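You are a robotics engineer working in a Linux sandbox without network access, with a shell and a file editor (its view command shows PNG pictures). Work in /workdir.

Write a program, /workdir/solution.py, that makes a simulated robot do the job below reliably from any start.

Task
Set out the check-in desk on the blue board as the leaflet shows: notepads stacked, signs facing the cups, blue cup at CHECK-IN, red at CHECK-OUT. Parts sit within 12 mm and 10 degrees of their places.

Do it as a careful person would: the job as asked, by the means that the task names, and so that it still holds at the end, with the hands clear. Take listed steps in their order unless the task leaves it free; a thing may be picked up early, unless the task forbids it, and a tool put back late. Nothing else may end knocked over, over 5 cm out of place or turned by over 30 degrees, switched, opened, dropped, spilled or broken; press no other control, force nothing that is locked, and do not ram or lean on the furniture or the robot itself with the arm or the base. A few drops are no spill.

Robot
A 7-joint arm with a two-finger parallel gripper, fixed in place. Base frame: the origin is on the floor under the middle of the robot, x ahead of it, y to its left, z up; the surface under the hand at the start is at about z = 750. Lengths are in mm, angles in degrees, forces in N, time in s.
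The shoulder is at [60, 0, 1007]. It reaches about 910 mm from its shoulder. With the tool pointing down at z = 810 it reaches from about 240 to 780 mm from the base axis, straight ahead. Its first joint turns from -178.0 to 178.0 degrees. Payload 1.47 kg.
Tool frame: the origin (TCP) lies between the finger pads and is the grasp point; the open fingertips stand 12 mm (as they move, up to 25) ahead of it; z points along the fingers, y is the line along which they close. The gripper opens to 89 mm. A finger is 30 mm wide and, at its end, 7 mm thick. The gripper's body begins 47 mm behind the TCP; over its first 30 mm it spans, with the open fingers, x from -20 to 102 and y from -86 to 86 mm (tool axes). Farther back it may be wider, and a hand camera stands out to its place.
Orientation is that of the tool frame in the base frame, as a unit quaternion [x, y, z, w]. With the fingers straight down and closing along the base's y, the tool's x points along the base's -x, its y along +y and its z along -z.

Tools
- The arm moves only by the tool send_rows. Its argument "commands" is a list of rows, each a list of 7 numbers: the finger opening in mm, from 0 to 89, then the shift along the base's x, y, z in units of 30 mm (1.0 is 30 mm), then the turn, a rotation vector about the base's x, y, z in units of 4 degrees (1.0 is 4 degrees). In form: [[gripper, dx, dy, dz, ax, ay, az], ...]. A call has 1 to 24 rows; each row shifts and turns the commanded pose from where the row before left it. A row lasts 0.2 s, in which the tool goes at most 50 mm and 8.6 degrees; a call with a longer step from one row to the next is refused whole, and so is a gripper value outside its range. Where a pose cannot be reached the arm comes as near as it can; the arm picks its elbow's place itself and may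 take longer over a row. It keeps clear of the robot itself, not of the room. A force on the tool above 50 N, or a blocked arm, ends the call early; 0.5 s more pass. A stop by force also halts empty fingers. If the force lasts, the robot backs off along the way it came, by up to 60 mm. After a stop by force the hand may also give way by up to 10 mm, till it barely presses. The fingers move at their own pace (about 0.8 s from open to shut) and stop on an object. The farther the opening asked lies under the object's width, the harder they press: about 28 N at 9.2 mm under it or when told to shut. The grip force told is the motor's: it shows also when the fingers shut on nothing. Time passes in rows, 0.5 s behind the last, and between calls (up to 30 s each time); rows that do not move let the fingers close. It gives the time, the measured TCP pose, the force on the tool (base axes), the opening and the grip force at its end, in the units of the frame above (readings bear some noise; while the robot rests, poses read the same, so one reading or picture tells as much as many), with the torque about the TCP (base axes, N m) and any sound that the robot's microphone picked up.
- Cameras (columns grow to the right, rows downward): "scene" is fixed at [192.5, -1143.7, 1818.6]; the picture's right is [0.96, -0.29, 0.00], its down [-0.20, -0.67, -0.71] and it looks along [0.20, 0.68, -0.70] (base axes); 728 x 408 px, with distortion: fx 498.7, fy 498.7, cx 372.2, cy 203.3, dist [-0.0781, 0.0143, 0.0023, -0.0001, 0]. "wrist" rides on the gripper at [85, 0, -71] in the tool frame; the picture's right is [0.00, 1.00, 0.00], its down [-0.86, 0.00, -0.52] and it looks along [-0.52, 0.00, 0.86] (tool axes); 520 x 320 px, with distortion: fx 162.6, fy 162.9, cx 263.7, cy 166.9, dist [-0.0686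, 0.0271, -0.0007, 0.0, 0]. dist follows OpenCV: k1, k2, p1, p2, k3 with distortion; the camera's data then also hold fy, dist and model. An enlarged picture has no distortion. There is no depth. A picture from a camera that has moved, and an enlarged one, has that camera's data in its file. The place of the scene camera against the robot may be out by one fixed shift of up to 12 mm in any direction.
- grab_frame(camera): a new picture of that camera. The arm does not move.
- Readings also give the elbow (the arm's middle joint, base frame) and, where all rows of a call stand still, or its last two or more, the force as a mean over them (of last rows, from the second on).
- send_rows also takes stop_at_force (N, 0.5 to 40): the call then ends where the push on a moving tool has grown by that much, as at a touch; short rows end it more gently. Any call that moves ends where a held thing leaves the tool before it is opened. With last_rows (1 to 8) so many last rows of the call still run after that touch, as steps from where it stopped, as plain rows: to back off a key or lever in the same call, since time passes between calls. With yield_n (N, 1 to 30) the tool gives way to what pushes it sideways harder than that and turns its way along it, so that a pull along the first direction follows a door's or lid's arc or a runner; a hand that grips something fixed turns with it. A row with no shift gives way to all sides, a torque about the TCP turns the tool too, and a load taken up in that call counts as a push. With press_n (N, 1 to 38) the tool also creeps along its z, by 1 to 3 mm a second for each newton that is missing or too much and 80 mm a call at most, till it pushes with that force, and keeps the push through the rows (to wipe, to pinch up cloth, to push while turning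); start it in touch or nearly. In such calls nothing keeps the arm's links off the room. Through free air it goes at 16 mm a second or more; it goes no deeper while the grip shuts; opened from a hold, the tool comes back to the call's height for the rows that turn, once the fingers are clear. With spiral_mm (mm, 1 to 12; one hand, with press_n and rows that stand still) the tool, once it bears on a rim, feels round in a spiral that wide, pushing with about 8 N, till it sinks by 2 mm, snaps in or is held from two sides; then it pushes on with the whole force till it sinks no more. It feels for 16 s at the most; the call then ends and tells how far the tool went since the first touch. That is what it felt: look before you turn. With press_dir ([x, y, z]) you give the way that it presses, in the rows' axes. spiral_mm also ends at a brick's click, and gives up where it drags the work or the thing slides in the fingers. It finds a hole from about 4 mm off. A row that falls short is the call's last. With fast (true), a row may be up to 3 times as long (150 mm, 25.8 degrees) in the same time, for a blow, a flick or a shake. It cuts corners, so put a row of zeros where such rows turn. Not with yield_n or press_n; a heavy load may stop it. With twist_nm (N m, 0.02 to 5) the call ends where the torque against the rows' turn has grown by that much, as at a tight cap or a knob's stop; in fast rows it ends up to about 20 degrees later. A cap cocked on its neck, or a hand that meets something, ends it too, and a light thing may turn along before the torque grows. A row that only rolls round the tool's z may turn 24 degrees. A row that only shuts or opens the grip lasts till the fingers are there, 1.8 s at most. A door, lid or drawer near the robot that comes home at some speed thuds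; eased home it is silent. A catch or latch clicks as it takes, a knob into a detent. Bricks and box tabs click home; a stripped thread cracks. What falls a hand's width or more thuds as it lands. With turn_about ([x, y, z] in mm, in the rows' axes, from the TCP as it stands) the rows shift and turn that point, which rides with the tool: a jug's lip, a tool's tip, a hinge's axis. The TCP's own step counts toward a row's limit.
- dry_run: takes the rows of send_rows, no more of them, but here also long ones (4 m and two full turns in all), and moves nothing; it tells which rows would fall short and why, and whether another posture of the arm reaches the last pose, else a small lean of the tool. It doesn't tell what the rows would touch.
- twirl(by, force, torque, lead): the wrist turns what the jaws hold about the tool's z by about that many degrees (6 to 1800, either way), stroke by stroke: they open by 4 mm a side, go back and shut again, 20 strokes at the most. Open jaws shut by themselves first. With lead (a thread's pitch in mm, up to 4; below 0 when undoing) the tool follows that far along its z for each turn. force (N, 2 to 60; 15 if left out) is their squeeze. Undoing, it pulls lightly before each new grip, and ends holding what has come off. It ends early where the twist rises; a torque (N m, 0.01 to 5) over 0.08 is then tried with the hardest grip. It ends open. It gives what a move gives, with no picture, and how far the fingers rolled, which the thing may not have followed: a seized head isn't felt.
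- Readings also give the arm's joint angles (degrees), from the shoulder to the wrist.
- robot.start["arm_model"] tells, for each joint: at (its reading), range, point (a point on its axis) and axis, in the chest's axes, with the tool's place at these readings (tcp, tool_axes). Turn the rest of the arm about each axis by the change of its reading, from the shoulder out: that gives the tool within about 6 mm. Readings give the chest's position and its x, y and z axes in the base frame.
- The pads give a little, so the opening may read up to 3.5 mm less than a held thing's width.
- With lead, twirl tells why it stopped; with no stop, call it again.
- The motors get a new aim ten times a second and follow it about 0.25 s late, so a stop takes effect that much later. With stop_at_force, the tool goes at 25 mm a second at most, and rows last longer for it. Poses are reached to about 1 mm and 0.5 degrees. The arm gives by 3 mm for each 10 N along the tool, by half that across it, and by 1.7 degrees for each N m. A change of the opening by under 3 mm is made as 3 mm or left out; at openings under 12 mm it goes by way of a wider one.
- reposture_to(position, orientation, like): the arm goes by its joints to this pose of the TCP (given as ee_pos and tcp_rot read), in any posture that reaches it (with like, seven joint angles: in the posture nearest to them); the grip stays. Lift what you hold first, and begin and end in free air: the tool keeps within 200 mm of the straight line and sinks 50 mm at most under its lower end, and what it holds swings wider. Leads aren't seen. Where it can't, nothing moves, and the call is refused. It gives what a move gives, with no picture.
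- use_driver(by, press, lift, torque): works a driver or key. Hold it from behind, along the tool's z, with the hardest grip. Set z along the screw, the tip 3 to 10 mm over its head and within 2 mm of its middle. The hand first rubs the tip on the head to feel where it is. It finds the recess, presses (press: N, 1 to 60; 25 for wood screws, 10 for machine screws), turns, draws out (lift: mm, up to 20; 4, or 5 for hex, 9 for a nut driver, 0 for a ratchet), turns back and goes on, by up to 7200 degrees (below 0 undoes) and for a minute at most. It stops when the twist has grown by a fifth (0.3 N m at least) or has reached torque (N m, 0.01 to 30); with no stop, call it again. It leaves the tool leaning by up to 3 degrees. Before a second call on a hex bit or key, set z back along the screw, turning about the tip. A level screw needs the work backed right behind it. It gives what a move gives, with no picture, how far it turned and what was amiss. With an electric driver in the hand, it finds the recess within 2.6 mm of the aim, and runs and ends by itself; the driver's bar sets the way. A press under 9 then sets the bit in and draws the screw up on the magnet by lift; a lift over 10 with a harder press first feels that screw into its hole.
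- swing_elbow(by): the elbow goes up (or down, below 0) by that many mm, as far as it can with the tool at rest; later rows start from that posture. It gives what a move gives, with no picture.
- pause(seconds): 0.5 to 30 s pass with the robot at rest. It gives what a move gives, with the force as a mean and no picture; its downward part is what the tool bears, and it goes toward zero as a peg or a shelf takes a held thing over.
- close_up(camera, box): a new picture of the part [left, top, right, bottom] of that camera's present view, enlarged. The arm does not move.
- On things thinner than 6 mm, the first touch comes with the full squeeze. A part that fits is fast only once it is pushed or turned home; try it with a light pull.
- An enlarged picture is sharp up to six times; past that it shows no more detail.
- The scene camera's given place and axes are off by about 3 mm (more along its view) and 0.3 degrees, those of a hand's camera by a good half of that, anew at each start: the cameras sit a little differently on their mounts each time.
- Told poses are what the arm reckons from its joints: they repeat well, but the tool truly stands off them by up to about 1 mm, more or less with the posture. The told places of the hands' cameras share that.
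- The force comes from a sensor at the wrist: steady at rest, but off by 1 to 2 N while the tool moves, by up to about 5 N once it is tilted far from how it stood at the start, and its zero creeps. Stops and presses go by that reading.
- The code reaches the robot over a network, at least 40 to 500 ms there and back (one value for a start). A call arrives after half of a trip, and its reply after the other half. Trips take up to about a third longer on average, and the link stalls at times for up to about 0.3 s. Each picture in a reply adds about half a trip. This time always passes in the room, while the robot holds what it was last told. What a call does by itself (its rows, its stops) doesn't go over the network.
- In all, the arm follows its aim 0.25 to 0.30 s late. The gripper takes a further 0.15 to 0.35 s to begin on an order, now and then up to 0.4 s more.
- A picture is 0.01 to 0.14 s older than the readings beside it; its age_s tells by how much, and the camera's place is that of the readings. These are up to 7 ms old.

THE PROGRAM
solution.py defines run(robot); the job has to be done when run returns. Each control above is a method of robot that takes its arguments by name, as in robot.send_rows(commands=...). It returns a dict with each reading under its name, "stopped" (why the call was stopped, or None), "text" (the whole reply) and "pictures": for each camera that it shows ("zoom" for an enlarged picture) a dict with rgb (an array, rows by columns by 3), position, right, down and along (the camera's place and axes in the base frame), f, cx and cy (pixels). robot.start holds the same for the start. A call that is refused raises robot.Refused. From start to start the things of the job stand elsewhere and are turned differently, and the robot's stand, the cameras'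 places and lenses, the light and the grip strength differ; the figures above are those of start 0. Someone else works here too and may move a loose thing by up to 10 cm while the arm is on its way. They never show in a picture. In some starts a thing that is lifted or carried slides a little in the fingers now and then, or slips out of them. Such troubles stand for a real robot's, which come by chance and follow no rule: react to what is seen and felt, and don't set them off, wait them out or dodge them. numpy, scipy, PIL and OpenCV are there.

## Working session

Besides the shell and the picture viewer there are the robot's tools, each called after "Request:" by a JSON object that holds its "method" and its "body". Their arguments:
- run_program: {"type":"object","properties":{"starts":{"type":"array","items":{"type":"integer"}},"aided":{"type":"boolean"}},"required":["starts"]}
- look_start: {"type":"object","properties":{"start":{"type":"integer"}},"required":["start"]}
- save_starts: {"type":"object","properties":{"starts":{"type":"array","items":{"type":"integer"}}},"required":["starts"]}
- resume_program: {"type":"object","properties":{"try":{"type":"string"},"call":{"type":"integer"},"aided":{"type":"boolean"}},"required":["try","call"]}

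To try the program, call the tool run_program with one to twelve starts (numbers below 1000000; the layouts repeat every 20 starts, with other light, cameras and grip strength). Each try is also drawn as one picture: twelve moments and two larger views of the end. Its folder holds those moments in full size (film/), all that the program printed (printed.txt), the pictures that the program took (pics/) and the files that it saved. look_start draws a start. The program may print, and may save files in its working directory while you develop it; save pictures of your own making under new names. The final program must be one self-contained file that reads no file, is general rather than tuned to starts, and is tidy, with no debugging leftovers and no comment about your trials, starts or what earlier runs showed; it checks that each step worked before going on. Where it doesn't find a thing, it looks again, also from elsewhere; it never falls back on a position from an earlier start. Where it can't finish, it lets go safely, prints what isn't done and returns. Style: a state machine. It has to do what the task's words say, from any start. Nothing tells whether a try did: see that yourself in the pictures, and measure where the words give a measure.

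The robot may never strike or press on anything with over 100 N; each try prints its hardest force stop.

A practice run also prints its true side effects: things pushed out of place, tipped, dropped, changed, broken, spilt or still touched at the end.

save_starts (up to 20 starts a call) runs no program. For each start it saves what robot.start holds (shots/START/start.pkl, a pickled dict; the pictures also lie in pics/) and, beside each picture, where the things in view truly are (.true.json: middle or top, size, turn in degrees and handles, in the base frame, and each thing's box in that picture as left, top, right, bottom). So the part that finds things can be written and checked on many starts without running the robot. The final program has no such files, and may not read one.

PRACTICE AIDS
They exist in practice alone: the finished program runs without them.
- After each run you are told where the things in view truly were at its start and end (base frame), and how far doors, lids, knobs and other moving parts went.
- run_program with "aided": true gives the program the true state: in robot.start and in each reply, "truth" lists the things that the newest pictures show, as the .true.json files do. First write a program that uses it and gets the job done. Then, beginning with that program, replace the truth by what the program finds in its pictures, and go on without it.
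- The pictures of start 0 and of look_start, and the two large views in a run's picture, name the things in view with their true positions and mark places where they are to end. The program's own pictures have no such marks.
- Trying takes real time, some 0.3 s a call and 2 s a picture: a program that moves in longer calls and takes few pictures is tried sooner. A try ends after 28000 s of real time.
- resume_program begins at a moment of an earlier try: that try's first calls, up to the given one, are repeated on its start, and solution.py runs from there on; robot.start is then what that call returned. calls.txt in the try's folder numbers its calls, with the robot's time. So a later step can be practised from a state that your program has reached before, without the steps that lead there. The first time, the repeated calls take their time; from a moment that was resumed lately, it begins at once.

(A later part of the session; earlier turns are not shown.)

```bash
cd /workdir && cat src/c_see.py src/d_view.py
```

```text
# --------------------------------------------------------------------------
# How the parts look
# --------------------------------------------------------------------------

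STEP, DARK_LINE, BRIGHT_LINE = 0, -1, 1
UP = (0, 0, 1)


def ring(radius, z, x=0.0, y=0.0):
    a = np.radians(np.arange(0, 361, 10))
    return np.stack([x + radius * np.cos(a), y + radius * np.sin(a), np.full_like(a, z)], 1)


def oblong(x0, x1, y0, y1, z):
    return np.array([(x0, y0, z), (x1, y0, z), (x1, y1, z), (x0, y1, z), (x0, y0, z)], float)


def lathe(*profile):
    return np.vstack([ring(radius, z)[:-1] for radius, z in profile])


def extrusion(half_width, *profile):
    return np.array([(x, y, z) for x, z in profile for y in (-half_width, half_width)], float)


def strokes(starts, ends, normals, others, sort, spacing=5.0):
    """Samples along segments, as rows: point, direction, the normals on both sides, sort and length."""
    lengths = np.linalg.norm(ends - starts, axis=1)
    counts = np.ceil(lengths / spacing).astype(int)
    i = np.repeat(np.arange(len(starts)), counts)
    t = np.concatenate([(np.arange(n) + 0.5) / n for n in counts])[:, None]
    return np.column_stack([starts[i] + t * (ends - starts)[i], (ends - starts)[i] / lengths[i, None],
                            normals[i], others[i], np.full(len(i), sort), (lengths / counts)[i]])


def mark(points, normal, sort, spacing=5.0):
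    """A line on a surface; without a normal it runs round the part's axis."""
    points = np.asarray(points, float)
    normals = (points[1:] + points[:-1]) * [1, 1, 0] if normal is None else np.tile(normal, (len(points) - 1, 1))
    normals = normals / np.linalg.norm(normals, axis=1, keepdims=True)
    return strokes(points[:-1], points[1:], normals, normals, sort, spacing)


class Piece:
    """A convex piece of a part: its edges, the marks on it and the colours of spots on its faces."""

    def __init__(self, corners, paint, marks=(), outline=1.0):
        hull = ConvexHull(corners)
        self.corners = corners[hull.vertices]
        self.planes = np.unique(hull.equations.round(4), axis=0)
        normals = hull.equations[:, :3]
        face, k = np.nonzero(hull.neighbors > np.arange(len(normals))[:, None])
        other = hull.neighbors[face, k]
        starts, ends = (corners[hull.simplices[face, (k + i) % 3]] for i in (1, 2))
        bent = ((normals[face] * normals[other]).sum(1) < 0.9999) & (np.linalg.norm(ends - starts, axis=1) > 0.9)
        self.edges = strokes(starts[bent], ends[bent], normals[face[bent]], normals[other[bent]], STEP)
        self.edges[:, 13] *= outline
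        self.marks = np.vstack([np.zeros((0, 14)), *marks])
        triangles = corners[hull.simplices]
        areas = np.linalg.norm(np.cross(triangles[:, 1] - triangles[:, 0], triangles[:, 2] - triangles[:, 0]), axis=1)
        random = np.random.default_rng(0)
        chosen = random.choice(len(areas), 700, p=areas / areas.sum())
        spots = (random.dirichlet([1, 1, 1], len(chosen))[..., None] * triangles[chosen]).sum(1)
        colours = np.array([paint(*spot, *normal) or "" for spot, normal in zip(spots, normals[chosen])])
        self.spots, self.normals, self.colours = (a[colours != ""] for a in (spots, normals[chosen], colours))

    def lines(self, eye):
        """The samples of edges and marks that show from the eye."""
        def facing(rows, column):
            sight = eye - rows[:, :3]
            return (rows[:, column:column + 3] * sight).sum(1) / np.linalg.norm(sight, axis=1)

        outline = (facing(self.edges, 6) > 0) != (facing(self.edges, 9) > 0)
        return np.vstack([self.edges[outline], self.marks[facing(self.marks, 6) > 0.2]])

    def hides(self, eye, points):
        """Which points lie behind this piece as seen from the eye."""
        height = points @ self.planes[:, :3].T + self.planes[:, 3] + 0.2
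        rate = (eye - points) @ self.planes[:, :3].T + 1e-9
        crossing = -height / rate
        return np.where(rate < 0, crossing, 0).max(1, initial=0.01) < np.where(rate > 0, crossing, 1).min(1)


GLYPHS = {
    "C": [[(.92, .9), (.55, 1), (.15, .82), (0, .45), (.15, .12), (.55, 0), (1, .15)]],
    "H": [[(0, 0), (0, 1)], [(1, 0), (1, 1)], [(.1, .52), (.9, .52)]],
    "E": [[(1, 1), (0, 1), (0, 0), (1, 0)], [(.1, .52), (.8, .52)]],
    "K": [[(0, 0), (0, 1)], [(.9, 1), (.2, .52), (1, 0)]],
    "-": [[(0, .42), (1, .42)]],
    "I": [[(0, 0), (0, 1)]],
    "N": [[(0, 0), (0, 1), (1, 0), (1, 1)]],
    "O": [[(.5, 1), (.15, .85), (0, .5), (.15, .15), (.5, 0), (.85, .15), (1, .5), (.85, .85), (.5, 1)]],
    "U": [[(0, 1), (0, .3), (.2, .03), (.5, 0), (.85, .2), (1, .6), (1, 1)]],
    "T": [[(0, 1), (1, 1)], [(.5, 0), (.5, .9)]],
}


def sign_look(text, ink, spans, low, high):
    """A folded card; the letters stand between `low` and `high` on its face, each over its span."""
    face = shift(-SIGN_DEPTH / 2) @ turn("y", SIGN_LEAN)
    front = -face[:3, 0]
    letters = [mark(apply(face, [(0, -left - u * (right - left), low + v * (high - low)) for u, v in stroke]), front, DARK_LINE, 4)
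               for letter, (left, right) in zip(text, spans) for stroke in GLYPHS[letter]]

    def paint(x, y, z, nx, ny, nz):
        beyond = max(abs(z / face[2, 2] - (low + high) / 2) - (high - low) / 2, abs(y) - 70)
        return "white" if nz < 0 or beyond > 9 else ink if beyond < -2 else None

    def plate(length):
        return extrusion(SIGN_WIDTH / 2, (0, 0), (0, length), (0.7, length), (0.7, 0))

    fold = mark(apply(face, [(0, -SIGN_WIDTH / 2, 0), (0, SIGN_WIDTH / 2, 0)]), front, STEP) * ([1] * 13 + [0.4])
    plates = [Piece(apply(face, plate(SIGN_FACE)), paint, letters + [fold], outline=0.4),
              Piece(apply(shift(SIGN_DEPTH / 2) @ turn("y", -90), plate(SIGN_DEPTH)), lambda x, *spot: "white" if x > 0 else None,
                    outline=0.4)]
    for piece in plates:   # from within, the fold is no edge
        piece.edges = piece.edges[piece.edges[:, 0] > 1.5 - SIGN_DEPTH / 2]
    return plates


def cup_look(colour, foot, rim):
    """A cup, or one cup in another."""
    return [Piece(lathe((23.5, foot), (33.6, foot + 78)), lambda x, y, z, *normal: colour if foot < z < foot + 72 else None),
            Piece(lathe((35.8, foot + 78.5), (35.8, rim), (35, rim + 0.8)), lambda *spot: None,
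                  [mark(ring(34.75, rim - 0.3), UP, BRIGHT_LINE), mark(ring(33.5, rim), UP, STEP)])]


def eraser_paint(x, y, z, nx, ny, nz):
    return "dark" if (nz > 0.9 and -50 < x < -30 and 4 < abs(y) < 20) or nz < -0.9 else "red" if z > 7 and x > -22 else None


def gel_paint(x, y, z, nx, ny, nz):
    return "white" if 28 < z < 52 else "green" if 0 < z < 21 or 59 < z < 83 else None


def holder_paint(x, y, z, nx, ny, nz):
    return "dull" if nz > 0.9 else "grey" if nz > -0.9 else None


def notepad_paint(x, y, z, nx, ny, nz):
    return None if nz < 0.9 else "yellow" if y < 86 else "red" if y > 93 else None


LOOKS = {
    "pot": [Piece(lathe((39, 0), (45.5, 97), (45.5, 100)), lambda *spot: None, [mark(ring(43, 98.5), UP, DARK_LINE)], 0.5),
            Piece(lathe((38, 0), (38, 2)), lambda *spot: "black", outline=0.5)],
    "eraser": [Piece(extrusion(26, (-68, 3), (-69, 21), (-55, 33), (-25, 38), (28, 38), (69, 33), (69, 3)), eraser_paint,
                     [mark([(-26, -22, 38), (-26, 22, 38)], UP, STEP), mark([(-28, 0, 37), (-55, 0, 31)], UP, BRIGHT_LINE)])],
    "notepad": [Piece(extrusion(PAD_WIDTH / 2, *itertools.product((-PAD_DEPTH / 2, PAD_DEPTH / 2), (0, PAD_THICKNESS))), notepad_paint,
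                      [mark([(-PAD_DEPTH / 2, 90, PAD_THICKNESS), (PAD_DEPTH / 2, 90, PAD_THICKNESS)], UP, STEP)])],
    "CHECK-IN sign": sign_look("CHECK-IN", "dark ink", [(-70.5, -52), (-47.5, -32.5), (-26, -13), (-10.5, 8), (13, 27.5), (30, 40),
                                            (45.7, 45.7), (53.7, 69.3)], 17.8, 38.7),
    "CHECK-OUT sign": sign_look("CHECK-OUT", "red ink", [(-71.2, -56.7), (-52.2, -41), (-35.5, -24), (-22.5, -7), (-3, 8.5), (10.2, 19.2),
                                              (22.7, 38.7), (43, 55), (57.5, 72)], 19, 35.5),
    "holder": [Piece(lathe((27.5, 0), (30, 31)), holder_paint, [mark(ring(28.3, 31), UP, STEP)])],
    "blue cup": cup_look("blue", 0, 80),
    "red cup": cup_look("red", 0, 80),
    "nested blue cup": cup_look("blue", 0, 80 + NESTING),
    "nested red cup": cup_look("blue", -NESTING, 80),
    "gel": [Piece(lathe((19, 0), (20.5, 3), (20.5, 73), (18.5, 79), (12, 86)), gel_paint,
                  [mark(ring(20.7, z), None, STEP) for z in (24.5, 55)]),
            Piece(lathe((12.3, 86), (12.3, 104)), lambda x, y, z, *normal: "white" if z < 104 else None,
                  [mark(ring(12, 104), UP, STEP)])],
}


# --------------------------------------------------------------------------
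# Pictures
# --------------------------------------------------------------------------


def small_move(change):
    """The frame for a shift (mm) and a rotation vector (degrees)."""
    T = shift(*change[:3])
    T[:3, :3] = Rotation.from_rotvec(change[3:], degrees=True).as_matrix()
    return T


def ramp(value, zero, one):
    return np.clip((value - zero) / (one - zero), 0, 1)


COLOURS = ("red", "yellow", "green", "blue", "board", "black", "dark", "grey", "dull", "white", "red ink", "dark ink")


def colour_maps(rgb):
    """How far each pixel has each of the COLOURS; the desk's top has the value 1 in the picture."""
    r, g, b = np.moveaxis(rgb, -1, 0)
    most, value = rgb.max(-1) + 0.08, rgb.mean(-1)
    blue = ramp((b - np.maximum(r, g)) / most, 0.21, 0.29)
    paper = cv2.morphologyEx(rgb, cv2.MORPH_CLOSE, np.ones((7, 7), np.uint8))
    unyellowed = np.dstack([r, g, b + 0.7 * np.clip(np.minimum(r, g) - b, 0, None)])   # the notepads tint what stands by them
    neutral, plain, grey = (ramp((image.max(-1) - image.min(-1)) / (image.max(-1) + 0.08), 0.26, 0.16)
                            for image in (rgb, paper, unyellowed))
    depth = 1 - rgb / (paper + 1e-3)
    written = ramp(depth[..., 1], 0.05, 0.16) * ramp(paper[..., 1], 0.25, 0.4) * plain * ramp(g - b, 0.1, 0.05) * ramp(b - r, 0.1, 0.05)
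    ink = ramp(cv2.GaussianBlur(written, (0, 0), 3), 0.03, 0.2)
    lit = 0.4 + 0.6 * ramp(cv2.GaussianBlur(paper[..., 1], (0, 0), 2), 0.5, 0.65)
    depth = cv2.GaussianBlur(depth * written[..., None], (0, 0), 3)
    redness = ramp(depth[..., 0] / (depth[..., 1] + 1e-4), 0.88, 0.72)
    return np.dstack([
        ramp((r - np.maximum(g, b)) / most, 0.26, 0.42),
        ramp((np.minimum(r, g) - b) / most, 0.38, 0.55),
        ramp((g - np.maximum(r, b)) / most, 0.07, 0.18),
        blue,
        ramp((b - r) / most, 0.12, 0.22) * ramp((b - g) / most, 0.02, 0.08) * (1 - blue),
        ramp(most, 0.5, 0.36),
        ramp(value, 0.5, 0.33),
        grey * ramp(value, 0.75, 0.55) * ramp(value, 0.08, 0.24),
        neutral * ramp(value, 0.75, 0.55),
        neutral * ramp(value, 0.2, 0.4) * (1 - 0.5 * ink),
        ink * lit * redness,
        ink * lit * (1 - redness)])


@dataclass
class Camera:
    """What has been learnt about a camera: how it truly sits, and the colour that it gives to white."""
    correction: np.ndarray
    white: np.ndarray


class View:
    """A picture, with the parts of the robot that may be in the way."""

    def __init__(self, picture, camera, robot_parts):
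        self.camera, self.robot_parts = camera, robot_parts
        self.rgb = cv2.GaussianBlur(picture["rgb"].astype(np.float32), (0, 0), 0.7)
        self.size = np.array(self.rgb.shape[1::-1])
        self.told = shift(*picture["position"])
        self.told[:3, :3] = Rotation.from_matrix(np.array([picture[k] for k in ("right", "down", "along")]).T).as_matrix()
        self.focal = np.array([picture["f"], picture.get("fy", picture["f"])])
        self.centre = np.array([picture["cx"], picture["cy"]]) - 0.5
        self.distortion = picture.get("dist", np.zeros(5))

    @property
    def frame(self):
        return self.told @ self.camera.correction

    @cached_property
    def colours(self):
        return (255 * colour_maps(self.rgb / self.camera.white)).astype(np.uint8)

    @cached_property
    def contrast(self):
        return np.log(self.rgb / self.camera.white + 0.25)

    @cached_property
    def unhidden(self):
        mask = np.pad(np.ones(self.size[::-1] - 6, np.uint8), 3)
        for corners in self.robot_parts:
            if ((corners - self.told[:3, 3]) @ self.told[:3, 2] > 0).any():
                cv2.fillConvexPoly(mask, cv2.convexHull(np.clip(self.project(corners), -9000, 9000).astype(np.int32)), 0)
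        return mask > 0

    def project(self, points, frame=None):
        frame = self.frame if frame is None else frame
        local = (points - frame[:3, 3]) @ frame[:3, :3]
        depth = np.maximum(local[..., 2], 0.05 * np.abs(local[..., :2]).max(-1) + 1)
        x, y = local[..., 0] / depth, local[..., 1] / depth
        k1, k2, p1, p2, _ = self.distortion
        r2 = x * x + y * y
        gain = 1 + (k1 + k2 * np.minimum(r2, 6)) * np.minimum(r2, 6) + 2 * (p1 * y + p2 * x)
        return np.stack([x * gain + p2 * r2, y * gain + p1 * r2], -1) * self.focal + self.centre

    def index(self, points):
        """The rows and columns at which the points show."""
        pixels = np.clip(self.project(points) + 0.5, 0, self.size - 1).astype(int)
        return pixels[..., 1], pixels[..., 0]

    def shows(self, points, pieces=()):
        """Which points lie in the picture, hidden neither by the robot nor by the pieces, given with their frames."""
        shown = self.unhidden[self.index(points)]
        for piece, T in pieces:
            back = inverse(T)
            shown[shown] = ~piece.hides(apply(back, self.frame[:3, 3]), apply(back, points[shown]))
        return shown


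class Traces:
    """What one view shows across each sample of a part's lines."""
    HALF = 40

    def __init__(self, view, points, directions, sorts, lengths, reach):
        self.view, self.points, self.length = view, points, lengths.sum()
        self.pixels = view.project(points)
        along = view.project(points + directions) - self.pixels
        stretch = np.linalg.norm(along, axis=1) + 1e-6
        along /= stretch[:, None]
        self.across = along[:, ::-1] * [1, -1]
        self.scale = view.focal[0] / np.linalg.norm(points - view.frame[:3, 3], axis=1)
        self.weight = lengths * np.minimum(stretch / self.scale, 1) * np.minimum(self.scale, 1)
        self.pitch = np.clip((reach * self.scale + 4) / self.HALF, 0.35, 2.0)
        offsets = np.arange(-self.HALF, self.HALF + 1) * self.pitch[:, None]
        grid = self.pixels[:, None] + offsets[..., None] * self.across[:, None]
        gap = np.where(sorts == STEP, np.maximum(1, 0.5 * self.scale), 1.3 + 2.2 * self.scale)[:, None, None]
        left, right, back, ahead, middle = (
            cv2.remap(view.contrast, (grid + gap * side[:, None]).astype(np.float32), None, cv2.INTER_LINEAR, borderMode=cv2.BORDER_REPLICATE)
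            for side in (-self.across, self.across, -along, along, 0 * along))
        change, drift = (np.linalg.norm(d + 1.5 * (d - d.mean(-1, keepdims=True)), axis=-1) for d in (right - left, ahead - back))
        ridge = np.minimum(*(sorts[:, None] * (middle - side).mean(-1) for side in (left, right)))
        response = np.where(sorts[:, None] == STEP, change - 0.7 * drift, 3 * ridge)
        before, peak, after = response[:, :-2], response[:, 1:-1], response[:, 2:]
        is_peak = (peak > before) & (peak >= after) & (peak > 0.03)
        strength = is_peak * (1 - 0.1 / (np.maximum(peak, 0.03) + 0.07))
        place = offsets[:, 1:-1] + self.pitch[:, None] * (after - before) / np.where(is_peak, 2 * (2 * peak - before - after), np.inf)
        best = np.argsort(-strength, 1)[:, :6]
        self.strengths, self.places = (np.take_along_axis(a, best, 1) for a in (strength, place))

    def rates(self, moved_pixels):
        """How far each sample moves across its line for each of the trial moves."""
        return np.stack([((pixels - self.pixels) * self.across).sum(1) for pixels in moved_pixels], 1)


def hand_bodies(opening):
    """The fingers and the front of the palm as convex bodies in the tool frame, a little too large."""
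    tip, half = fingertip(opening), opening / 2
    knuckle_y = np.interp(opening, [4, 25, 50, 89], [54, 63, 73, 86])
    knuckle_z = np.interp(opening, [4, 25, 50, 89], [-39, -42, -52, -70])
    pad = extrusion(17, (half - 2, tip + 2), (half + 9, tip + 2), (half + 17, tip - 9), (half + 17, tip - 44), (half - 2, tip - 44))
    link = extrusion(14, (half - 2, tip - 40), (half + 24, tip - 34), (knuckle_y + 4, knuckle_z + 4), (knuckle_y + 4, knuckle_z - 20), (0, -55))
    palm = extrusion(27, (-54, -45), (54, -45), (54, -85), (-54, -85))
    return [body[:, [1, 0, 2]] * [1, side, 1] for body, side in ((pad, 1), (pad, -1), (link, 1), (link, -1), (palm, 1))]


def rod(a, b, radius):
    corners = radius * np.array([c for c in itertools.product((-1, 0, 1), repeat=3) if np.abs(c).sum() == 2]) * 0.8
    return np.vstack([a + corners, b + corners])


def arm_bodies(model, q):
    """The arm's links, the camera's bracket and the mast as convex bodies."""
    tool, points, axes = (a[0] for a in model.forward(np.array([q])))

    def knuckle(point, axis, half_width):
        return rod(point - half_width * axis, point + half_width * axis, 62)

    chain = [knuckle(model.shoulder - [0, 0, 267], axes[0], 0), knuckle(model.shoulder, axes[0], 0),
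             knuckle(model.shoulder, axes[1], 75), knuckle(points[3], axes[3], 65),
             knuckle(points[4] - 290 * axes[4], axes[3], 50), knuckle(points[4], axes[5], 40),
             knuckle(apply(tool, WRIST_IN_TOOL), axes[6], 0), knuckle(apply(tool, (0, 0, -95)), axes[6], 0)]
    return ([np.vstack(pair) for pair in zip(chain, chain[1:])]
            + [rod(apply(tool, (20, 0, -130)), apply(tool, CAMERA_IN_TOOL), 28), rod(*MAST, 32)])


def best_trial(traces, rates, trials, blur):
    """For each trial move, the share of the lines that it lays on something in the pictures."""
    total = np.zeros(len(trials))
    for trace, rate in zip(traces, rates):
        offsets = np.arange(-trace.HALF - 1, trace.HALF + 2) * trace.pitch[:, None]
        width = np.maximum(blur * trace.scale, 0.8)[:, None, None]
        table = (trace.strengths[:, None] * np.exp(-0.5 * ((offsets[..., None] - trace.places[:, None]) / width) ** 2)).max(2)
        table = (table * trace.weight[:, None]).astype(np.float32)
        index = ((rate / trace.pitch[:, None]).astype(np.float32) @ trials.T.astype(np.float32) + trace.HALF + 1.5)
        total += np.take_along_axis(table, np.clip(index, 0, 2 * trace.HALF + 2).astype(np.int32), 1).sum(0)
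    return total / sum(trace.weight.sum() for trace in traces)


def settle(traces, rates, change, spread, blurs=(2.5, 1.8, 1.2, 1.0, 1.0), known=0.0):
    """Least squares on the nearest edges. Gives the move, and the share of the lines that the pictures show."""
    strengths, places, scale, weight = (np.concatenate([getattr(trace, key) for trace in traces])
                                        for key in ("strengths", "places", "scale", "weight"))
    rates, rows = np.vstack(rates), np.arange(len(scale))
    for blur in blurs:
        width = np.maximum(blur * scale, 0.8)
        fits = strengths * np.exp(-0.5 * ((places - (rates @ change)[:, None]) / width[:, None]) ** 2)
        nearest = fits.argmax(1)
        trust = fits[rows, nearest] * weight / width ** 2 / 10
        change = np.linalg.solve((rates.T * trust) @ rates + np.diag(spread ** -2.0),
                                 (rates.T * trust) @ places[rows, nearest] - known / spread ** 2)
    return change, fits[rows, nearest] @ weight / weight.sum()


def trace_lines(view, T, lines, reach, in_front=()):
    points = apply(T, lines[:, :3])
    shown = view.shows(points, in_front)
    if shown.sum() < 4:
        return None
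    return Traces(view, points[shown], lines[shown, 3:6] @ T[:3, :3].T, lines[shown, 12], lines[shown, 13], reach)


def pose_rates(trace, T):
    """Rates for shifts along and turns about the axes of the frame T."""
    return trace.rates([trace.view.project(apply(T @ small_move(0.1 * unit) @ inverse(T), trace.points)) for unit in np.eye(6)]) * 10


def trial_moves(reach, swing, n=6):
    steps = np.linspace(-1, 1, 2 * n + 1)
    return np.array(list(itertools.product(reach * steps, reach * steps, [0], [0], [0], swing * steps if swing else [0])))


def tumble(traces, rates, reach, swing):
    """The best move in all six ways, found by drawing trials ever closer round the best so far."""
    random, best, spread = np.random.default_rng(0), np.zeros(6), np.repeat([reach, swing], 3) / 2
    for share in (1, 0.5, 0.25):
        trials = best + share * spread * np.vstack([np.zeros(6), random.normal(size=(500, 6))])
        best = trials[best_trial(traces, rates, trials, max(share * reach / 4, 1.5)).argmax()]
    return best
```

```bash
cd /workdir && cat src/e_find.py
```

```text
BOARD_LINES = np.vstack(
    [mark(ring(radius, 0, x, y), UP, BRIGHT_LINE, 9) for x, y, radius in (
        (115, 200, 45), (-140, 150, 32), (-140, -150, 32), (-140, 0, 25))]
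    + [mark(oblong(x - a, x + a, y - b, y + b, 0), UP, BRIGHT_LINE, 9) for x, y, a, b in (
        (115, -200, 74, 30), (-50, 150, 38, 107), (-50, -150, 38, 107))]
    + [mark(oblong(-200, 200, -270, 270, -1.5), UP, STEP, 18)])
EDGE_LINE = mark([(0, -500, 0), (0, 500, 0)], UP, STEP, 12)
WORK_AREA = (170, -800), (920, 650)
SEATED, LEVEL, PROPPED, LOOSE = (0.3, 0.1), (3, 0.1), (1.5, 1.5), (10, 10)   # by how much a part's height and tilt are in doubt
MOUNT_PLAY = {"wrist": np.array([1.5, 1.5, 1.5, 0.15, 0.15, 0.15]), "scene": np.array([8, 8, 8, 0.35, 0.35, 0.35])}


def balance(views, camera):
    """Takes the paler spots in front of the robot for white; most of them are the desk's top."""
    points = np.array(list(itertools.product(range(230, 800, 12), range(-450, 350, 12), [TABLE])))
    seen = np.vstack([view.rgb[view.index(points)][view.shows(points)] for view in views if view.camera is camera])
    paleness = seen.min(1)
    camera.white = np.median(seen[paleness > np.percentile(paleness, 50)], 0)


def align(views, lines, T, reach, swing):
    """The frame near T in which lines on the desk lie best on the pictures, and its score."""
    traces = [trace for trace in (trace_lines(view, T, lines, reach + 5 * swing) for view in views) if trace]
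    if not traces:
        return T, 0.0
    trials = trial_moves(reach, swing)
    scores = best_trial(traces, [pose_rates(trace, T) for trace in traces], trials, reach / 6)
    return T @ small_move(trials[scores.argmax()]), scores.max()


def calibrate(views, board, cameras):
    """Fits the board's pose and the cameras' mounts to the printed outlines."""
    apparent, _ = align([view for view in views if view.camera is cameras["scene"]], BOARD_LINES, board, 24, 0)
    scene = next(view for view in views if view.camera is cameras["scene"])
    mounts = {"wrist": np.zeros(6), "scene": np.r_[(board - apparent)[:3, 3] @ scene.told[:3, :3], 0, 0, 0]}
    spread = np.r_[50, 50, 0.01, 0.01, 0.01, 20, MOUNT_PLAY["wrist"], MOUNT_PLAY["scene"]]
    for blurs in ((5, 4, 3, 2), (2.5, 2, 1.5, 1), (1, 1, 1)):
        for name, camera in cameras.items():
            camera.correction = small_move(mounts[name])
        traces = [trace for trace in (trace_lines(view, board, BOARD_LINES, 2 * blurs[0]) for view in views) if trace]
        rates = []
        for trace in traces:
            view = trace.view
            mount = 10 * trace.rates([view.project(trace.points, view.frame @ small_move(0.1 * unit)) for unit in np.eye(6)])
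            rates.append(np.hstack([pose_rates(trace, board)] + [mount * (view.camera is cameras[name]) for name in mounts]))
        change, share = settle(traces, rates, np.zeros(18), spread, blurs, np.r_[np.zeros(6), mounts["wrist"], mounts["scene"]])
        board = board @ small_move(change[:6])
        mounts = {"wrist": mounts["wrist"] + change[6:12], "scene": mounts["scene"] + change[12:]}
    for name, camera in cameras.items():
        camera.correction = small_move(mounts[name])
    DBG("  calibrated", board[:3, 3].round(1), round(yaw_of(board), 2), mounts["wrist"].round(2), mounts["scene"].round(2), round(share, 2))
    return board, share


@dataclass
class Sighting:
    frame: np.ndarray
    edges: float      # the share of the part's lines that the pictures show in that pose
    colours: float    # the same for its colours
    coverage: float   # how much of the part is in sight, summed over the views

    @property
    def score(self):
        return self.edges * self.colours


def middle_of(look):
    corners = np.vstack([piece.corners for piece in look])
    return (corners.min(0) + corners.max(0)) / 2


def resting(look, attitude):
    """The frame of a part that is turned so, with its middle over the origin and its lowest point level with it."""
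    T = attitude @ shift(*-middle_of(look))
    return shift(0, 0, -min(apply(T, piece.corners)[:, 2].min() for piece in look)) @ T


def trace_part(view, look, T, reach, others):
    """The traces of a part's lines in a view, and the share of those lines that is in sight."""
    eye = apply(inverse(T), view.frame[:3, 3])
    lines = [piece.lines(eye) for piece in look]
    length = sum(rows[:, 13].sum() for rows in lines)
    if look is not LOOKS["pot"]:
        for piece in look:
            lines = [rows if piece is own else rows[~piece.hides(eye, rows[:, :3])] for own, rows in zip(look, lines)]
    trace = trace_lines(view, T, np.vstack(lines), reach, others)
    return trace, trace.length / length if trace else 0.0


def colour_share(views, look, T, others):
    """How well the spots on a part have their colours."""
    sums, counts = {}, {}
    for view, piece in itertools.product(views, look):
        sight = apply(inverse(T), view.frame[:3, 3]) - piece.spots
        facing = (sight * piece.normals).sum(1) / np.linalg.norm(sight, axis=1)
        spots = apply(T, piece.spots)
        weight = np.clip(facing - 0.15, 0, None) * view.shows(spots, others + [(own, T) for own in look if own is not piece and look is not LOOKS["pot"]])
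        found = view.colours[view.index(spots)] / 255
        for colour in set(piece.colours):
            some = piece.colours == colour
            sums[colour] = sums.get(colour, 0) + weight[some] @ found[some, COLOURS.index(colour)]
            counts[colour] = counts.get(colour, 0) + weight[some].sum()
    shares = {colour: (sums[colour] + 1.5) / (counts[colour] + 2) for colour in sums}
    weights = [np.sqrt(counts[colour]) + 1e-3 for colour in shares]
    return float(np.exp(np.average(np.log(list(shares.values())), weights=weights)))


def fit(views, look, T, reach, swing, others=(), play=SEATED):
    """The pose near T in which a part's lines lie best on the pictures. `play` lets its height and tilt change."""
    others = [(piece, frame) for piece, frame in others if np.linalg.norm((frame - T)[:3, 3]) < 250]
    size = max(np.linalg.norm(piece.corners - middle_of(look), axis=1).max() for piece in look)
    spread = np.array([30, 30, play[0], play[1], play[1], 20 if swing else 0.01])
    for wide in (True, False):
        pivot = shift(*apply(T, middle_of(look)))
        traced = [trace_part(view, look, T, reach + size * np.radians(swing) * 0.7 if wide else 4, others) for view in views]
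        traces = [trace for trace, _ in traced if trace]
        if not traces:
            return Sighting(T, 0.0, 0.0, 0.0)
        views, rates = [trace.view for trace in traces], [pose_rates(trace, pivot) for trace in traces]
        change = np.zeros(6)
        if wide and play is LOOSE:
            change = tumble(traces, rates, reach, swing)
        elif wide:
            trials = trial_moves(reach, swing)
            change = trials[best_trial(traces, rates, trials, reach / 6).argmax()]
        change, share = settle(traces, rates, change, spread, (2.5, 1.8, 1.2) if wide else (1.5, 1.2, 1.0, 1.0))
        T = pivot @ small_move(change) @ inverse(pivot) @ T
    return Sighting(T, share, colour_share(views, look, T, others), sum(share for _, share in traced))


class ColourVolume:
    """For a grid of points over the desk, the colours that the views show there on average."""
    CELL, LAYER, LAYERS = 5.0, 12.0, 12

    def __init__(self, views, low, high):
        self.low = np.array([*low, TABLE + 4.0])
        axes = [np.arange(a, b, self.CELL) for a, b in zip(low, high)] + [self.low[2] + self.LAYER * np.arange(self.LAYERS)]
        points = np.stack(np.meshgrid(*axes, indexing="ij"), -1).astype(np.float32)
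        total, count = np.zeros(points.shape[:3] + (len(COLOURS),), np.uint16), np.zeros(points.shape[:3], np.float32)
        for view in views:
            index = view.index(points)
            shown = view.unhidden[index]
            total[shown] += view.colours[index[0][shown], index[1][shown]]
            count += shown
        self.maps = np.ascontiguousarray((total / (255 * (count[..., None] + 0.5))).transpose(3, 2, 0, 1), np.float32)
        self.padded = np.pad(self.maps, ((0, 0), (0, 0), (32, 32), (32, 32)))

    def mean(self, colour, points):
        """For each place on the grid, the mean of a colour over the points laid round it."""
        _, _, rows, columns = self.maps.shape
        cells = (points[:, :2] / self.CELL).round().astype(int) + 32
        layers = np.clip(((points[:, 2] - self.low[2]) / self.LAYER).round(), 0, self.LAYERS - 1).astype(int)
        maps = self.padded[COLOURS.index(colour)]
        return sum(maps[k, i:i + rows, j:j + columns] for (i, j), k in zip(cells, layers)) / len(points)

    def places(self, look, poses, near=None):
        """The frames, of the given poses shifted over the desk, in which the colours suit the part; the best first.

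        Given a point that it should be `near`, that counts too, as does a white part having no white round it."""
        spots, normals, colours = (np.concatenate([getattr(piece, key) for piece in look]) for key in ("spots", "normals", "colours"))
        corners = np.vstack([piece.corners for piece in look])
        headings = ring(1, 0)[:-1:2]
        scores = np.zeros((len(poses), *self.maps.shape[2:]), np.float32)
        for score, T in zip(scores, poses):
            shown = (normals @ T[:3, :3].T)[:, 2] > -0.3
            groups = {colour: apply(T, spots[shown & (colours == colour)]) for colour in set(colours[shown])}
            if groups:
                main = min(groups, key=lambda colour: (colour in ("white", "dark"), -len(groups[colour])))
                lettered = main.endswith("ink")
                weights = [1 if lettered else np.sqrt(len(points)) for points in groups.values()]
                inside = np.average([np.log(self.mean(colour, points[::len(points) // 30 + 1]) + 0.05) for colour, points in groups.items()], 0, weights)
                outline = apply(T, corners)
                around = outline[(outline @ headings.T).argmax(0)] * [1, 1, 0] + 14 * headings + [0, 0, groups[main][:, 2].mean()]
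                score[:] = (np.exp(inside) - 0.6 * (not lettered) * self.mean(main, around)
                            + 0.2 * (near is not None and "white" in groups) * (1 - self.mean("white", around)))
        if near is not None:
            cells = self.low[:2] + self.CELL * np.moveaxis(np.indices(scores.shape[1:]), 0, -1)
            scores *= 1 - 0.4 * ramp(np.linalg.norm(cells - near, axis=-1), 60, 260)
        shapes = np.array([apply(T, [(0, 0, 0), (0, 0, 50), (50, 0, 0)]) for T in poses])
        while scores.max() > 0.15:
            k, i, j = np.unravel_index(scores.argmax(), scores.shape)
            yield shift(*(self.low[:2] + self.CELL * np.array([i, j]))) @ poses[k]
            alike = np.linalg.norm(shapes - shapes[k], axis=2).max(1) < 24
            scores[alike, max(i - 4, 0):i + 5, max(j - 4, 0):j + 5] = 0


def find_board(views, cameras):
    """The board's frame, or None. Calibrates the cameras on the way."""
    for camera in cameras.values():
        balance(views, camera)
    volume = ColourVolume(views, *WORK_AREA)
    mask = cv2.morphologyEx((volume.maps[COLOURS.index("board"), 0] > 0.4).astype(np.uint8), cv2.MORPH_OPEN, np.ones((3, 3)))
    count, labels = cv2.connectedComponents(cv2.morphologyEx(mask, cv2.MORPH_CLOSE, np.ones((7, 7))))
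    if count < 2:
        return None
    cells = np.argwhere(labels == np.bincount(labels[labels > 0]).argmax())
    middle, sides, angle = cv2.minAreaRect((volume.low[:2] + volume.CELL * cells).astype(np.float32))
    guess = flat(*middle, TABLE + BOARD_THICKNESS, angle + 90 * (sides[0] > sides[1]))
    close = [view for view in views if view.camera is cameras["wrist"]]
    board, _ = max((align(close, BOARD_LINES, guess @ turn("z", half), 18, 3) for half in (0, 180)), key=lambda found: found[1])
    board, share = calibrate(views, board, cameras)
    return board if share > 0.3 else None


def find_edge(views, board):
    """A frame on the desk's near edge, which runs along the front of the board."""
    edge = board @ shift(-250, 0, -BOARD_THICKNESS)
    for reach in (36, 6):
        edge, _ = align(views, EDGE_LINE, edge, reach, 0)
    DBG("  edge", edge[:3, 3].round(1))
    return edge
```

```bash
cd /workdir && cat src/f_desk.py
```

```text
# --------------------------------------------------------------------------
# What is where on the desk
# --------------------------------------------------------------------------

POSSIBLE, CONVINCING, SURE = 0.2, 0.3, 0.45
RESTS = {"notepad": PAD_REST, "sign": SIGN_REST}
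LEVELS = {"notepad": (PAD_REST, 0, RAIL_HEIGHT, RAIL_HEIGHT + PAD_THICKNESS), "sign": (SIGN_REST, 0)}
BEARERS = {"notepad": ("notepad",), "cup": ("holder", "cup")}
TILTS = {"round": [(0, pitch) for pitch in (0, 25, 50, 75, 95, 180)],   # roll and pitch in which fallen parts are looked for
         "eraser": list(itertools.product(range(-90, 91, 30), (-20, 0, 20))) + [(0, pitch) for pitch in (-68, -44, 44, 68)],
         "sign": list(itertools.product(range(-24, 25, 12), range(-66, 45, 22))),
         "notepad": list(itertools.product((-12, 0, 12), repeat=2))}
SLIDES = {"sign": [(0, y) for y in (-50, -25, 25, 50)], "eraser": [(-20, 0), (20, 0)]}   # lengthwise, where edges tell little
GOES_ON = {"upper notepad": "lower notepad", "blue cup": "CHECK-IN holder", "red cup": "CHECK-OUT holder"}


@dataclass(eq=False)
class Part:
    name: str
    kind: str
    place: np.ndarray          # the frame that the leaflet gives it
    origin: np.ndarray = None  # where it was first found
    frame: np.ndarray = None   # where it was last known to be
    located: bool = False      # whether that is believed to hold now
    taken: bool = False        # whether it has been in the hand
    searches: int = 0
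    tries: int = 0
    failed: tuple = ()         # its frame and the tool's in each try that went wrong

    @property
    def fallen(self):
        return self.frame is not None and bool(tilt_of(self.frame) > 3)

    def failures(self):
        """The tool's frames in the tries that failed with the part where it is now."""
        return [tool for frame, tool in self.failed if self.offset(frame)[0] < 15]

    def offset(self, frame):
        """Its distance and its angle from a frame."""
        move, spin = difference(frame, self.frame)
        if self.kind in ROUND:
            return np.linalg.norm(move), tilt_of(inverse(frame) @ self.frame)
        return np.linalg.norm(move), np.linalg.norm(spin)

    def is_home(self, slack=0.0):
        """Whether it was at its place when last seen, with room to spare for errors of sight."""
        if self.frame is None:
            return False
        x, y, z = (self.frame - self.place)[:3, 3]
        return np.hypot(x, y) < 8.5 + slack and abs(z) < 5 + slack and self.offset(self.place)[1] < 6.5 + slack


class Desk:
    def __init__(self, board, edge):
        self.board, self.edge = board, edge
        self.parts = [Part(name, kind, board @ shift(*place)) for name, kind, place in LEAFLET]
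        self.fixtures = [("table", edge), ("board", board), ("rack", board)]
        self.blue, self.red = self.part("blue cup"), self.part("red cup")
        self.nested = False

    def part(self, name):
        return next((part for part in self.parts if part.name == name), None)

    def moving_with(self, part):
        return [self.blue, self.red] if self.nested and part is self.blue else [part]

    def look(self, part):
        if part.kind == "cup" and self.nested:
            return LOOKS["nested " + part.name]
        return LOOKS[part.name if part.name in LOOKS else part.kind]

    def note(self, part, frame):
        part.frame, part.located = frame, True
        if part.kind == "cup" and self.nested:
            other, rise = (self.red, NESTING) if part is self.blue else (self.blue, -NESTING)
            other.frame, other.located = frame @ shift(0, 0, rise), True
        if part.origin is None:
            part.origin = frame
        if not part.taken and part.kind in RESTS and frame[2, 3] > TABLE + RESTS[part.kind] - 5:
            rest = part.kind + " rest"
            if not any(kind == rest and np.linalg.norm((T - frame)[:3, 3]) < 10 for kind, T in self.fixtures):
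                self.fixtures.append((rest, frame))

    def doubt(self, part):
        for doubted in [self.blue, self.red] if part.kind == "cup" else [part]:
            doubted.located = False

    def target(self, part):
        """Where to set the part down: a cup goes where its holder truly stands."""
        if part.kind == "cup":
            return flat(*self.part(GOES_ON[part.name]).frame[:2, 3], part.place[2, 3], yaw_of(part.place))
        return part.place

    def spare_spots(self, part):
        """A few frames, far from other things, at which a part can be stood up."""
        spots = [other.origin[:3, 3] for other in self.parts if other.origin is not None and other.origin[2, 3] < TABLE + 3]
        spots += list(apply(self.board, list(itertools.product((-120, -50, 20), range(-200, 201, 100), [0]))))
        things = [o for o in self.obstacles(self.moving_with(part)) if o[0] not in GROUND]
        frames = [flat(*spot, yaw) for spot in spots for yaw in ([0] if part.kind in ROUND else range(0, 360, 45))]
        gaps = clearance(things, frames, hull_points(part.kind))
        return [frames[i] for i in np.argsort(-gaps)[:6 if part.kind in ROUND else 40] if gaps[i] > 20]

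    def touches(self, pad, kind, frame):
        """Whether a notepad lies or leans on the rack or on a rest."""
        return (pad.frame[2, 3] > self.board[2, 3] + 6
                and distance([(pad.kind, pad.frame)], apply(frame, hull_points(kind)[:, :3])).min() < 15)

    def is_on_rack(self, part):
        return part.kind == "notepad" and self.touches(part, "rack", self.board)

    def pushes(self, pad):
        """Pushes that help a notepad on: the heading of each in the pad's frame, how far aside it bears, and the pad's frames.

        The pad goes home on the rack, or back up the rest that it leans on. One that lies flat cannot be pinched
        till it juts over the desk's edge; the arm has room for that to the right of its base."""
        if self.is_on_rack(pad):
            riding = (inverse(pad.place) @ pad.frame)[0, 3] > 4   # on the rack's back, which ought to have stopped it
            return self.straight_pushes(pad, pad.place @ shift(-26 if riding else 6), -26)
        if self.touches(pad, "notepad rest", pad.origin):
            return self.straight_pushes(pad, flat(*pad.origin[:3, 3], yaw_of(pad.frame)), 0, 80)
        berth = flat(self.edge[0, 3] + PAD_DEPTH / 2 - 39, min(pad.frame[1, 3], -185), self.board[2, 3], yaw_of(self.board))
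        if abs(yaw_of(inverse(berth) @ pad.frame)) > 18:
            return self.turning_pushes(pad, berth)
        return self.straight_pushes(pad, berth, 100) + self.straight_pushes(pad, berth @ shift(0, -70), 100)

    @staticmethod
    def straight_pushes(pad, berth, lane, longest=1000):
        """Sideways, which is free `lane` beyond the berth, and then along the berth's line."""
        x, y, _ = apply(inverse(berth), pad.frame[:3, 3])
        steps = [(-x, 0) if abs(y) < 7 else (0, -y)]
        if abs(y) >= 7 and abs(x - lane) > 10:
            steps.insert(int(x < lane + 45), (lane - x, 0))
        return [(np.degrees(np.arctan2(dy, dx)), 0, [berth @ shift(x, y), berth @ shift(x, y) @ shift(*np.clip((dx, dy), -longest, longest))])
                for dx, dy in steps]

    def turning_pushes(self, pad, berth):
        """Curves along which a notepad that lies askew turns square, or half of the way; the nearest to the berth first."""
        here, skew = flat(*pad.frame[:2, 3], berth[2, 3], yaw_of(pad.frame)), yaw_of(inverse(berth) @ pad.frame)
        things, curves = [o for o in self.obstacles([pad]) if o[0] not in GROUND], []
        for heading, share in itertools.product((0, 90, 180, 270), (1, 0.5)):
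            pivot = turn("z", heading) @ shift(0, -100 * np.sign(skew))
            course = [here @ pivot @ turn("z", -angle) @ inverse(pivot) for angle in np.linspace(0, share * skew, 6)]
            x, y, _ = apply(inverse(berth), course[-1][:3, 3])
            if x > 10 and clearance(things, course[2:], hull_points(pad.kind)).min() > 0:
                curves.append((np.hypot(x, y) - 400 * share, heading, 42 * np.sign(skew), course))
        return [curve[1:] for curve in sorted(curves, key=lambda curve: curve[0])]

    def is_placed(self, part, slack=0.0):
        return part.located and part.is_home(slack) and not (part is self.red and self.nested)

    def has_base(self, part):
        return part.name not in GOES_ON or self.is_placed(self.part(GOES_ON[part.name]), 2)

    def blocker(self, part):
        """A stray part that is in the way at this one's place, or None."""
        hull = apply(part.place, hull_points(part.kind)[:, :3])
        strays = [other for other in self.parts if other.located and not other.is_home(2) and other not in self.moving_with(part)]
        return next((other for other in strays if distance([(other.kind, other.frame)], hull).min() < 3), None)

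    def is_ready_for(self, part):
        return self.has_base(part) and self.blocker(part) is None

    def is_covered(self, part):
        """Whether the part that belongs on this one lay on it when last seen."""
        return any(GOES_ON.get(other.name) == part.name and other.frame is not None and part.frame is not None
                   and np.linalg.norm((other.frame - part.frame)[:3, 3]) < (PAD_DEPTH if part.kind == "notepad" else 15)
                   for other in self.parts)

    def obstacles(self, without=()):
        """The parts, the fixtures, and the room behind them all that is left to the leaflet."""
        back = max([320] + [apply(inverse(self.board), part.origin[:3, 3])[0] + 45 for part in self.parts
                            if part.kind in ROUND and part.origin is not None])
        return (self.fixtures + [("screen", self.board @ shift(back, 0, -BOARD_THICKNESS) @ turn("y", 27))]
                + [(part.kind, part.frame) for part in self.parts if part.frame is not None and part not in without])

    def around(self, part, frame):
        """The obstacles to the hand while it has the part in this frame; not what bears the part or lies in it."""
        hull = apply(frame, hull_points(part.kind)[:, :3])
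        return [o for o in self.obstacles([part]) if o[0] not in BEARERS.get(part.kind, ()) or distance([o], hull).min() > 8]

    def in_front_of(self, part):
        """The pieces of other parts that may hide this one."""
        return [(piece, other.frame) for other in self.parts for piece in self.look(other)
                if other.located and other is not part and other.kind != "pot"
                and not (self.nested and other.kind == part.kind == "cup")]

    def levels(self, kind, point):
        """The heights at which a part of this kind can stand over a point."""
        on_board = (np.abs(apply(inverse(self.board), point)[:2]) < (200, 270)).all()
        in_holder = kind == "cup" and any(part.kind == "holder" and part.located and np.linalg.norm(part.frame[:2, 3] - point[:2]) < 15
                                          for part in self.parts)
        pads = [part.frame[2, 3] + PAD_THICKNESS for part in self.parts if part.kind == "notepad" != kind and part.located
                and (np.abs(apply(inverse(part.frame), point)[:2]) < (PAD_DEPTH / 2, PAD_WIDTH / 2)).all()]
        ground = max(pads, default=TABLE + BOARD_THICKNESS * on_board + HOLDER_FLOOR * in_holder)
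        return ground + np.array(LEVELS.get(kind, [0]))

    def is_vacant(self, part, frame):
        """Whether no other part stands where this one would.

        A cup may stand in a holder, and a sign gives way to what falls on it. A notepad may lie on the other one,
        but flush with it only if it was put there."""
        core = apply(frame, middle_of(self.look(part)))
        for other in self.parts:
            if other is part or not other.located or {other.kind, part.kind} == {"cup", "holder"} or other.kind == "sign" != part.kind:
                continue
            if other.kind == part.kind == "notepad":
                apart = np.linalg.norm((frame - other.frame)[:2, 3])
                if apart < 100 and frame[2, 3] < other.frame[2, 3] + 4 or apart < 8 and not part.is_home():
                    return False
            elif distance([(other.kind, other.frame)], core) < 3:
                return False
        return True

    def sight(self, part, views, frame, reach=12, play=None):
        tilted = tilt_of(frame) > 3
        swing = reach if play is LOOSE else 7 if tilted or part.kind not in ROUND else 0
        return fit(views, self.look(part), frame, reach, swing, self.in_front_of(part), play or (PROPPED if tilted else SEATED))

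    def pin_down(self, part, views, guess):
        """The best sighting near a rough guess, standing level on what is there."""
        rough = self.sight(part, views, guess, play=LEVEL).frame
        levels = self.levels(part.kind, rough[:3, 3])
        best = self.sight(part, views, flat(*rough[:2, 3], levels[np.abs(levels - rough[2, 3]).argmin()], yaw_of(rough)), 8)
        if part.kind == "sign" and best.score > CONVINCING / 3:
            along = [self.sight(part, views, best.frame @ shift(0, y)) for y in (-40, -20, 20, 40)]
            best = max([best] + along, key=lambda sighting: sighting.score)
        return best

    def merit(self, part, sighting):
        """A sighting's score, less for one that is hardly in view or far from where the part was."""
        way = 0 if part.frame is None else np.linalg.norm((sighting.frame - part.frame)[:2, 3])
        return (sighting.score * self.is_vacant(part, sighting.frame)
                * ramp(sighting.coverage, 0.6, 2.0) * np.interp(way, (120, 320), (1, 0.75)))

    def guesses(self, part, volume, poses, count, near=None):
        places = itertools.islice(volume.places(self.look(part), poses, near), 300)
        return list(itertools.islice((T for T in places if self.is_vacant(part, T)), count))

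    def search_standing(self, part, views, volume):
        """Sightings of a part that stands anywhere on the desk."""
        headings = [0] if part.kind in ROUND else range(0, 360, 10)
        poses = [flat(0, 0, TABLE + 2 + level, yaw) for level in LEVELS.get(part.kind, [0])[:2] for yaw in headings]
        found = []
        for guess in self.guesses(part, volume, poses, 25):
            found.append(self.pin_down(part, views, guess))
            if len(found) >= 5 and any(self.merit(part, s) > SURE for s in found):
                break
        return found

    def search_fallen(self, part, views):
        """Sightings of a part that lies in any way, and on anything, near where it was last."""
        look, last, poses = self.look(part), part.frame[:2, 3], []
        headings = yaw_of(part.frame) + np.arange(-48, 49, 12) if part.kind in RESTS else range(0, 360, 15)
        for heading, (roll, pitch) in itertools.product(headings, TILTS.get(part.kind, TILTS["round"])):
            if pitch % 180 or heading == 0 or part.kind not in ROUND:
                T = resting(look, turn("z", heading) @ turn("x", roll) @ turn("y", pitch))
                poses += [shift(0, 0, TABLE + level) @ T for level in (3, 22, 41)]
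        frames = self.guesses(part, ColourVolume(views, last - 220, last + 220), poses, 30, last)
        if part.kind == "sign":   # white on the white desk, it may show by its edges alone
            frames += [flat(*last, TABLE + 2, yaw_of(part.frame)) @ shift(x, y) @ resting(look, turn("y", pitch))
                       for x, y, pitch in itertools.product(range(-72, 73, 18), (-30, 30), (-22, 0))]
        for reach, kept, slides in ((16, 8, []), (12, 3, SLIDES.get(part.kind, [])), (10, 3, []), (6, 1, [])):
            sightings = [self.sight(part, views, T, reach, LOOSE) for T in frames]
            sightings = sorted(sightings, key=lambda s: -self.merit(part, s))[:kept]
            DBG("  fallen", part.name, [(round(s.edges, 2), round(s.colours, 2), round(tilt_of(s.frame))) for s in sightings])
            frames = [s.frame @ shift(*slide) for s in sightings for slide in [(0, 0)] + slides]
        level = [self.pin_down(part, views, flat(*s.frame[:3, 3], yaw_of(s.frame))) for s in sightings if tilt_of(s.frame) < 10]
        return level + [replace(s, edges=0.9 * s.edges) for s in sightings]

    def locate(self, part, searches, needed):
        """Tries one search after another till one is sure, and notes the best sighting if it scores as needed."""
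        found = []
        for search in searches:
            for nested in (True, False) if part is self.blue and not self.red.located else (self.nested and part.kind != "cup",):
                self.nested = nested
                found += [(self.merit(part, s), s, nested) for s in search(part)]
            if any(merit > SURE for merit, _, _ in found):
                break
        merit, best, self.nested = max(found, key=lambda entry: entry[0], default=(0, None, self.nested))
        DBG("  found?", part.name, len(searches), best and (best.frame[:3, 3].round(1), round(yaw_of(best.frame), 1), round(best.edges, 2), round(best.colours, 2), round(best.coverage, 1), round(tilt_of(best.frame)), self.nested))
        if merit > needed:
            self.note(part, best.frame)

    def find(self, views, needed=CONVINCING):
        """Looks for the parts that are not located: where they were, then standing anywhere, then fallen."""
        volume = cache(lambda: ColourVolume(views, *WORK_AREA))
        searches = [lambda part: [] if part.frame is None else [self.sight(part, views, part.frame)],
                    lambda part: self.search_standing(part, views, volume()),
                    lambda part: [] if part.frame is None else self.search_fallen(part, views)]
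        if not (self.red.located and self.blue.located):
            self.doubt(self.blue)
        for count in (1, 3):
            for part in self.parts:
                if not part.located:
                    self.locate(part, searches[:count], needed if count > 1 else CONVINCING if part.is_home() else SURE)
```

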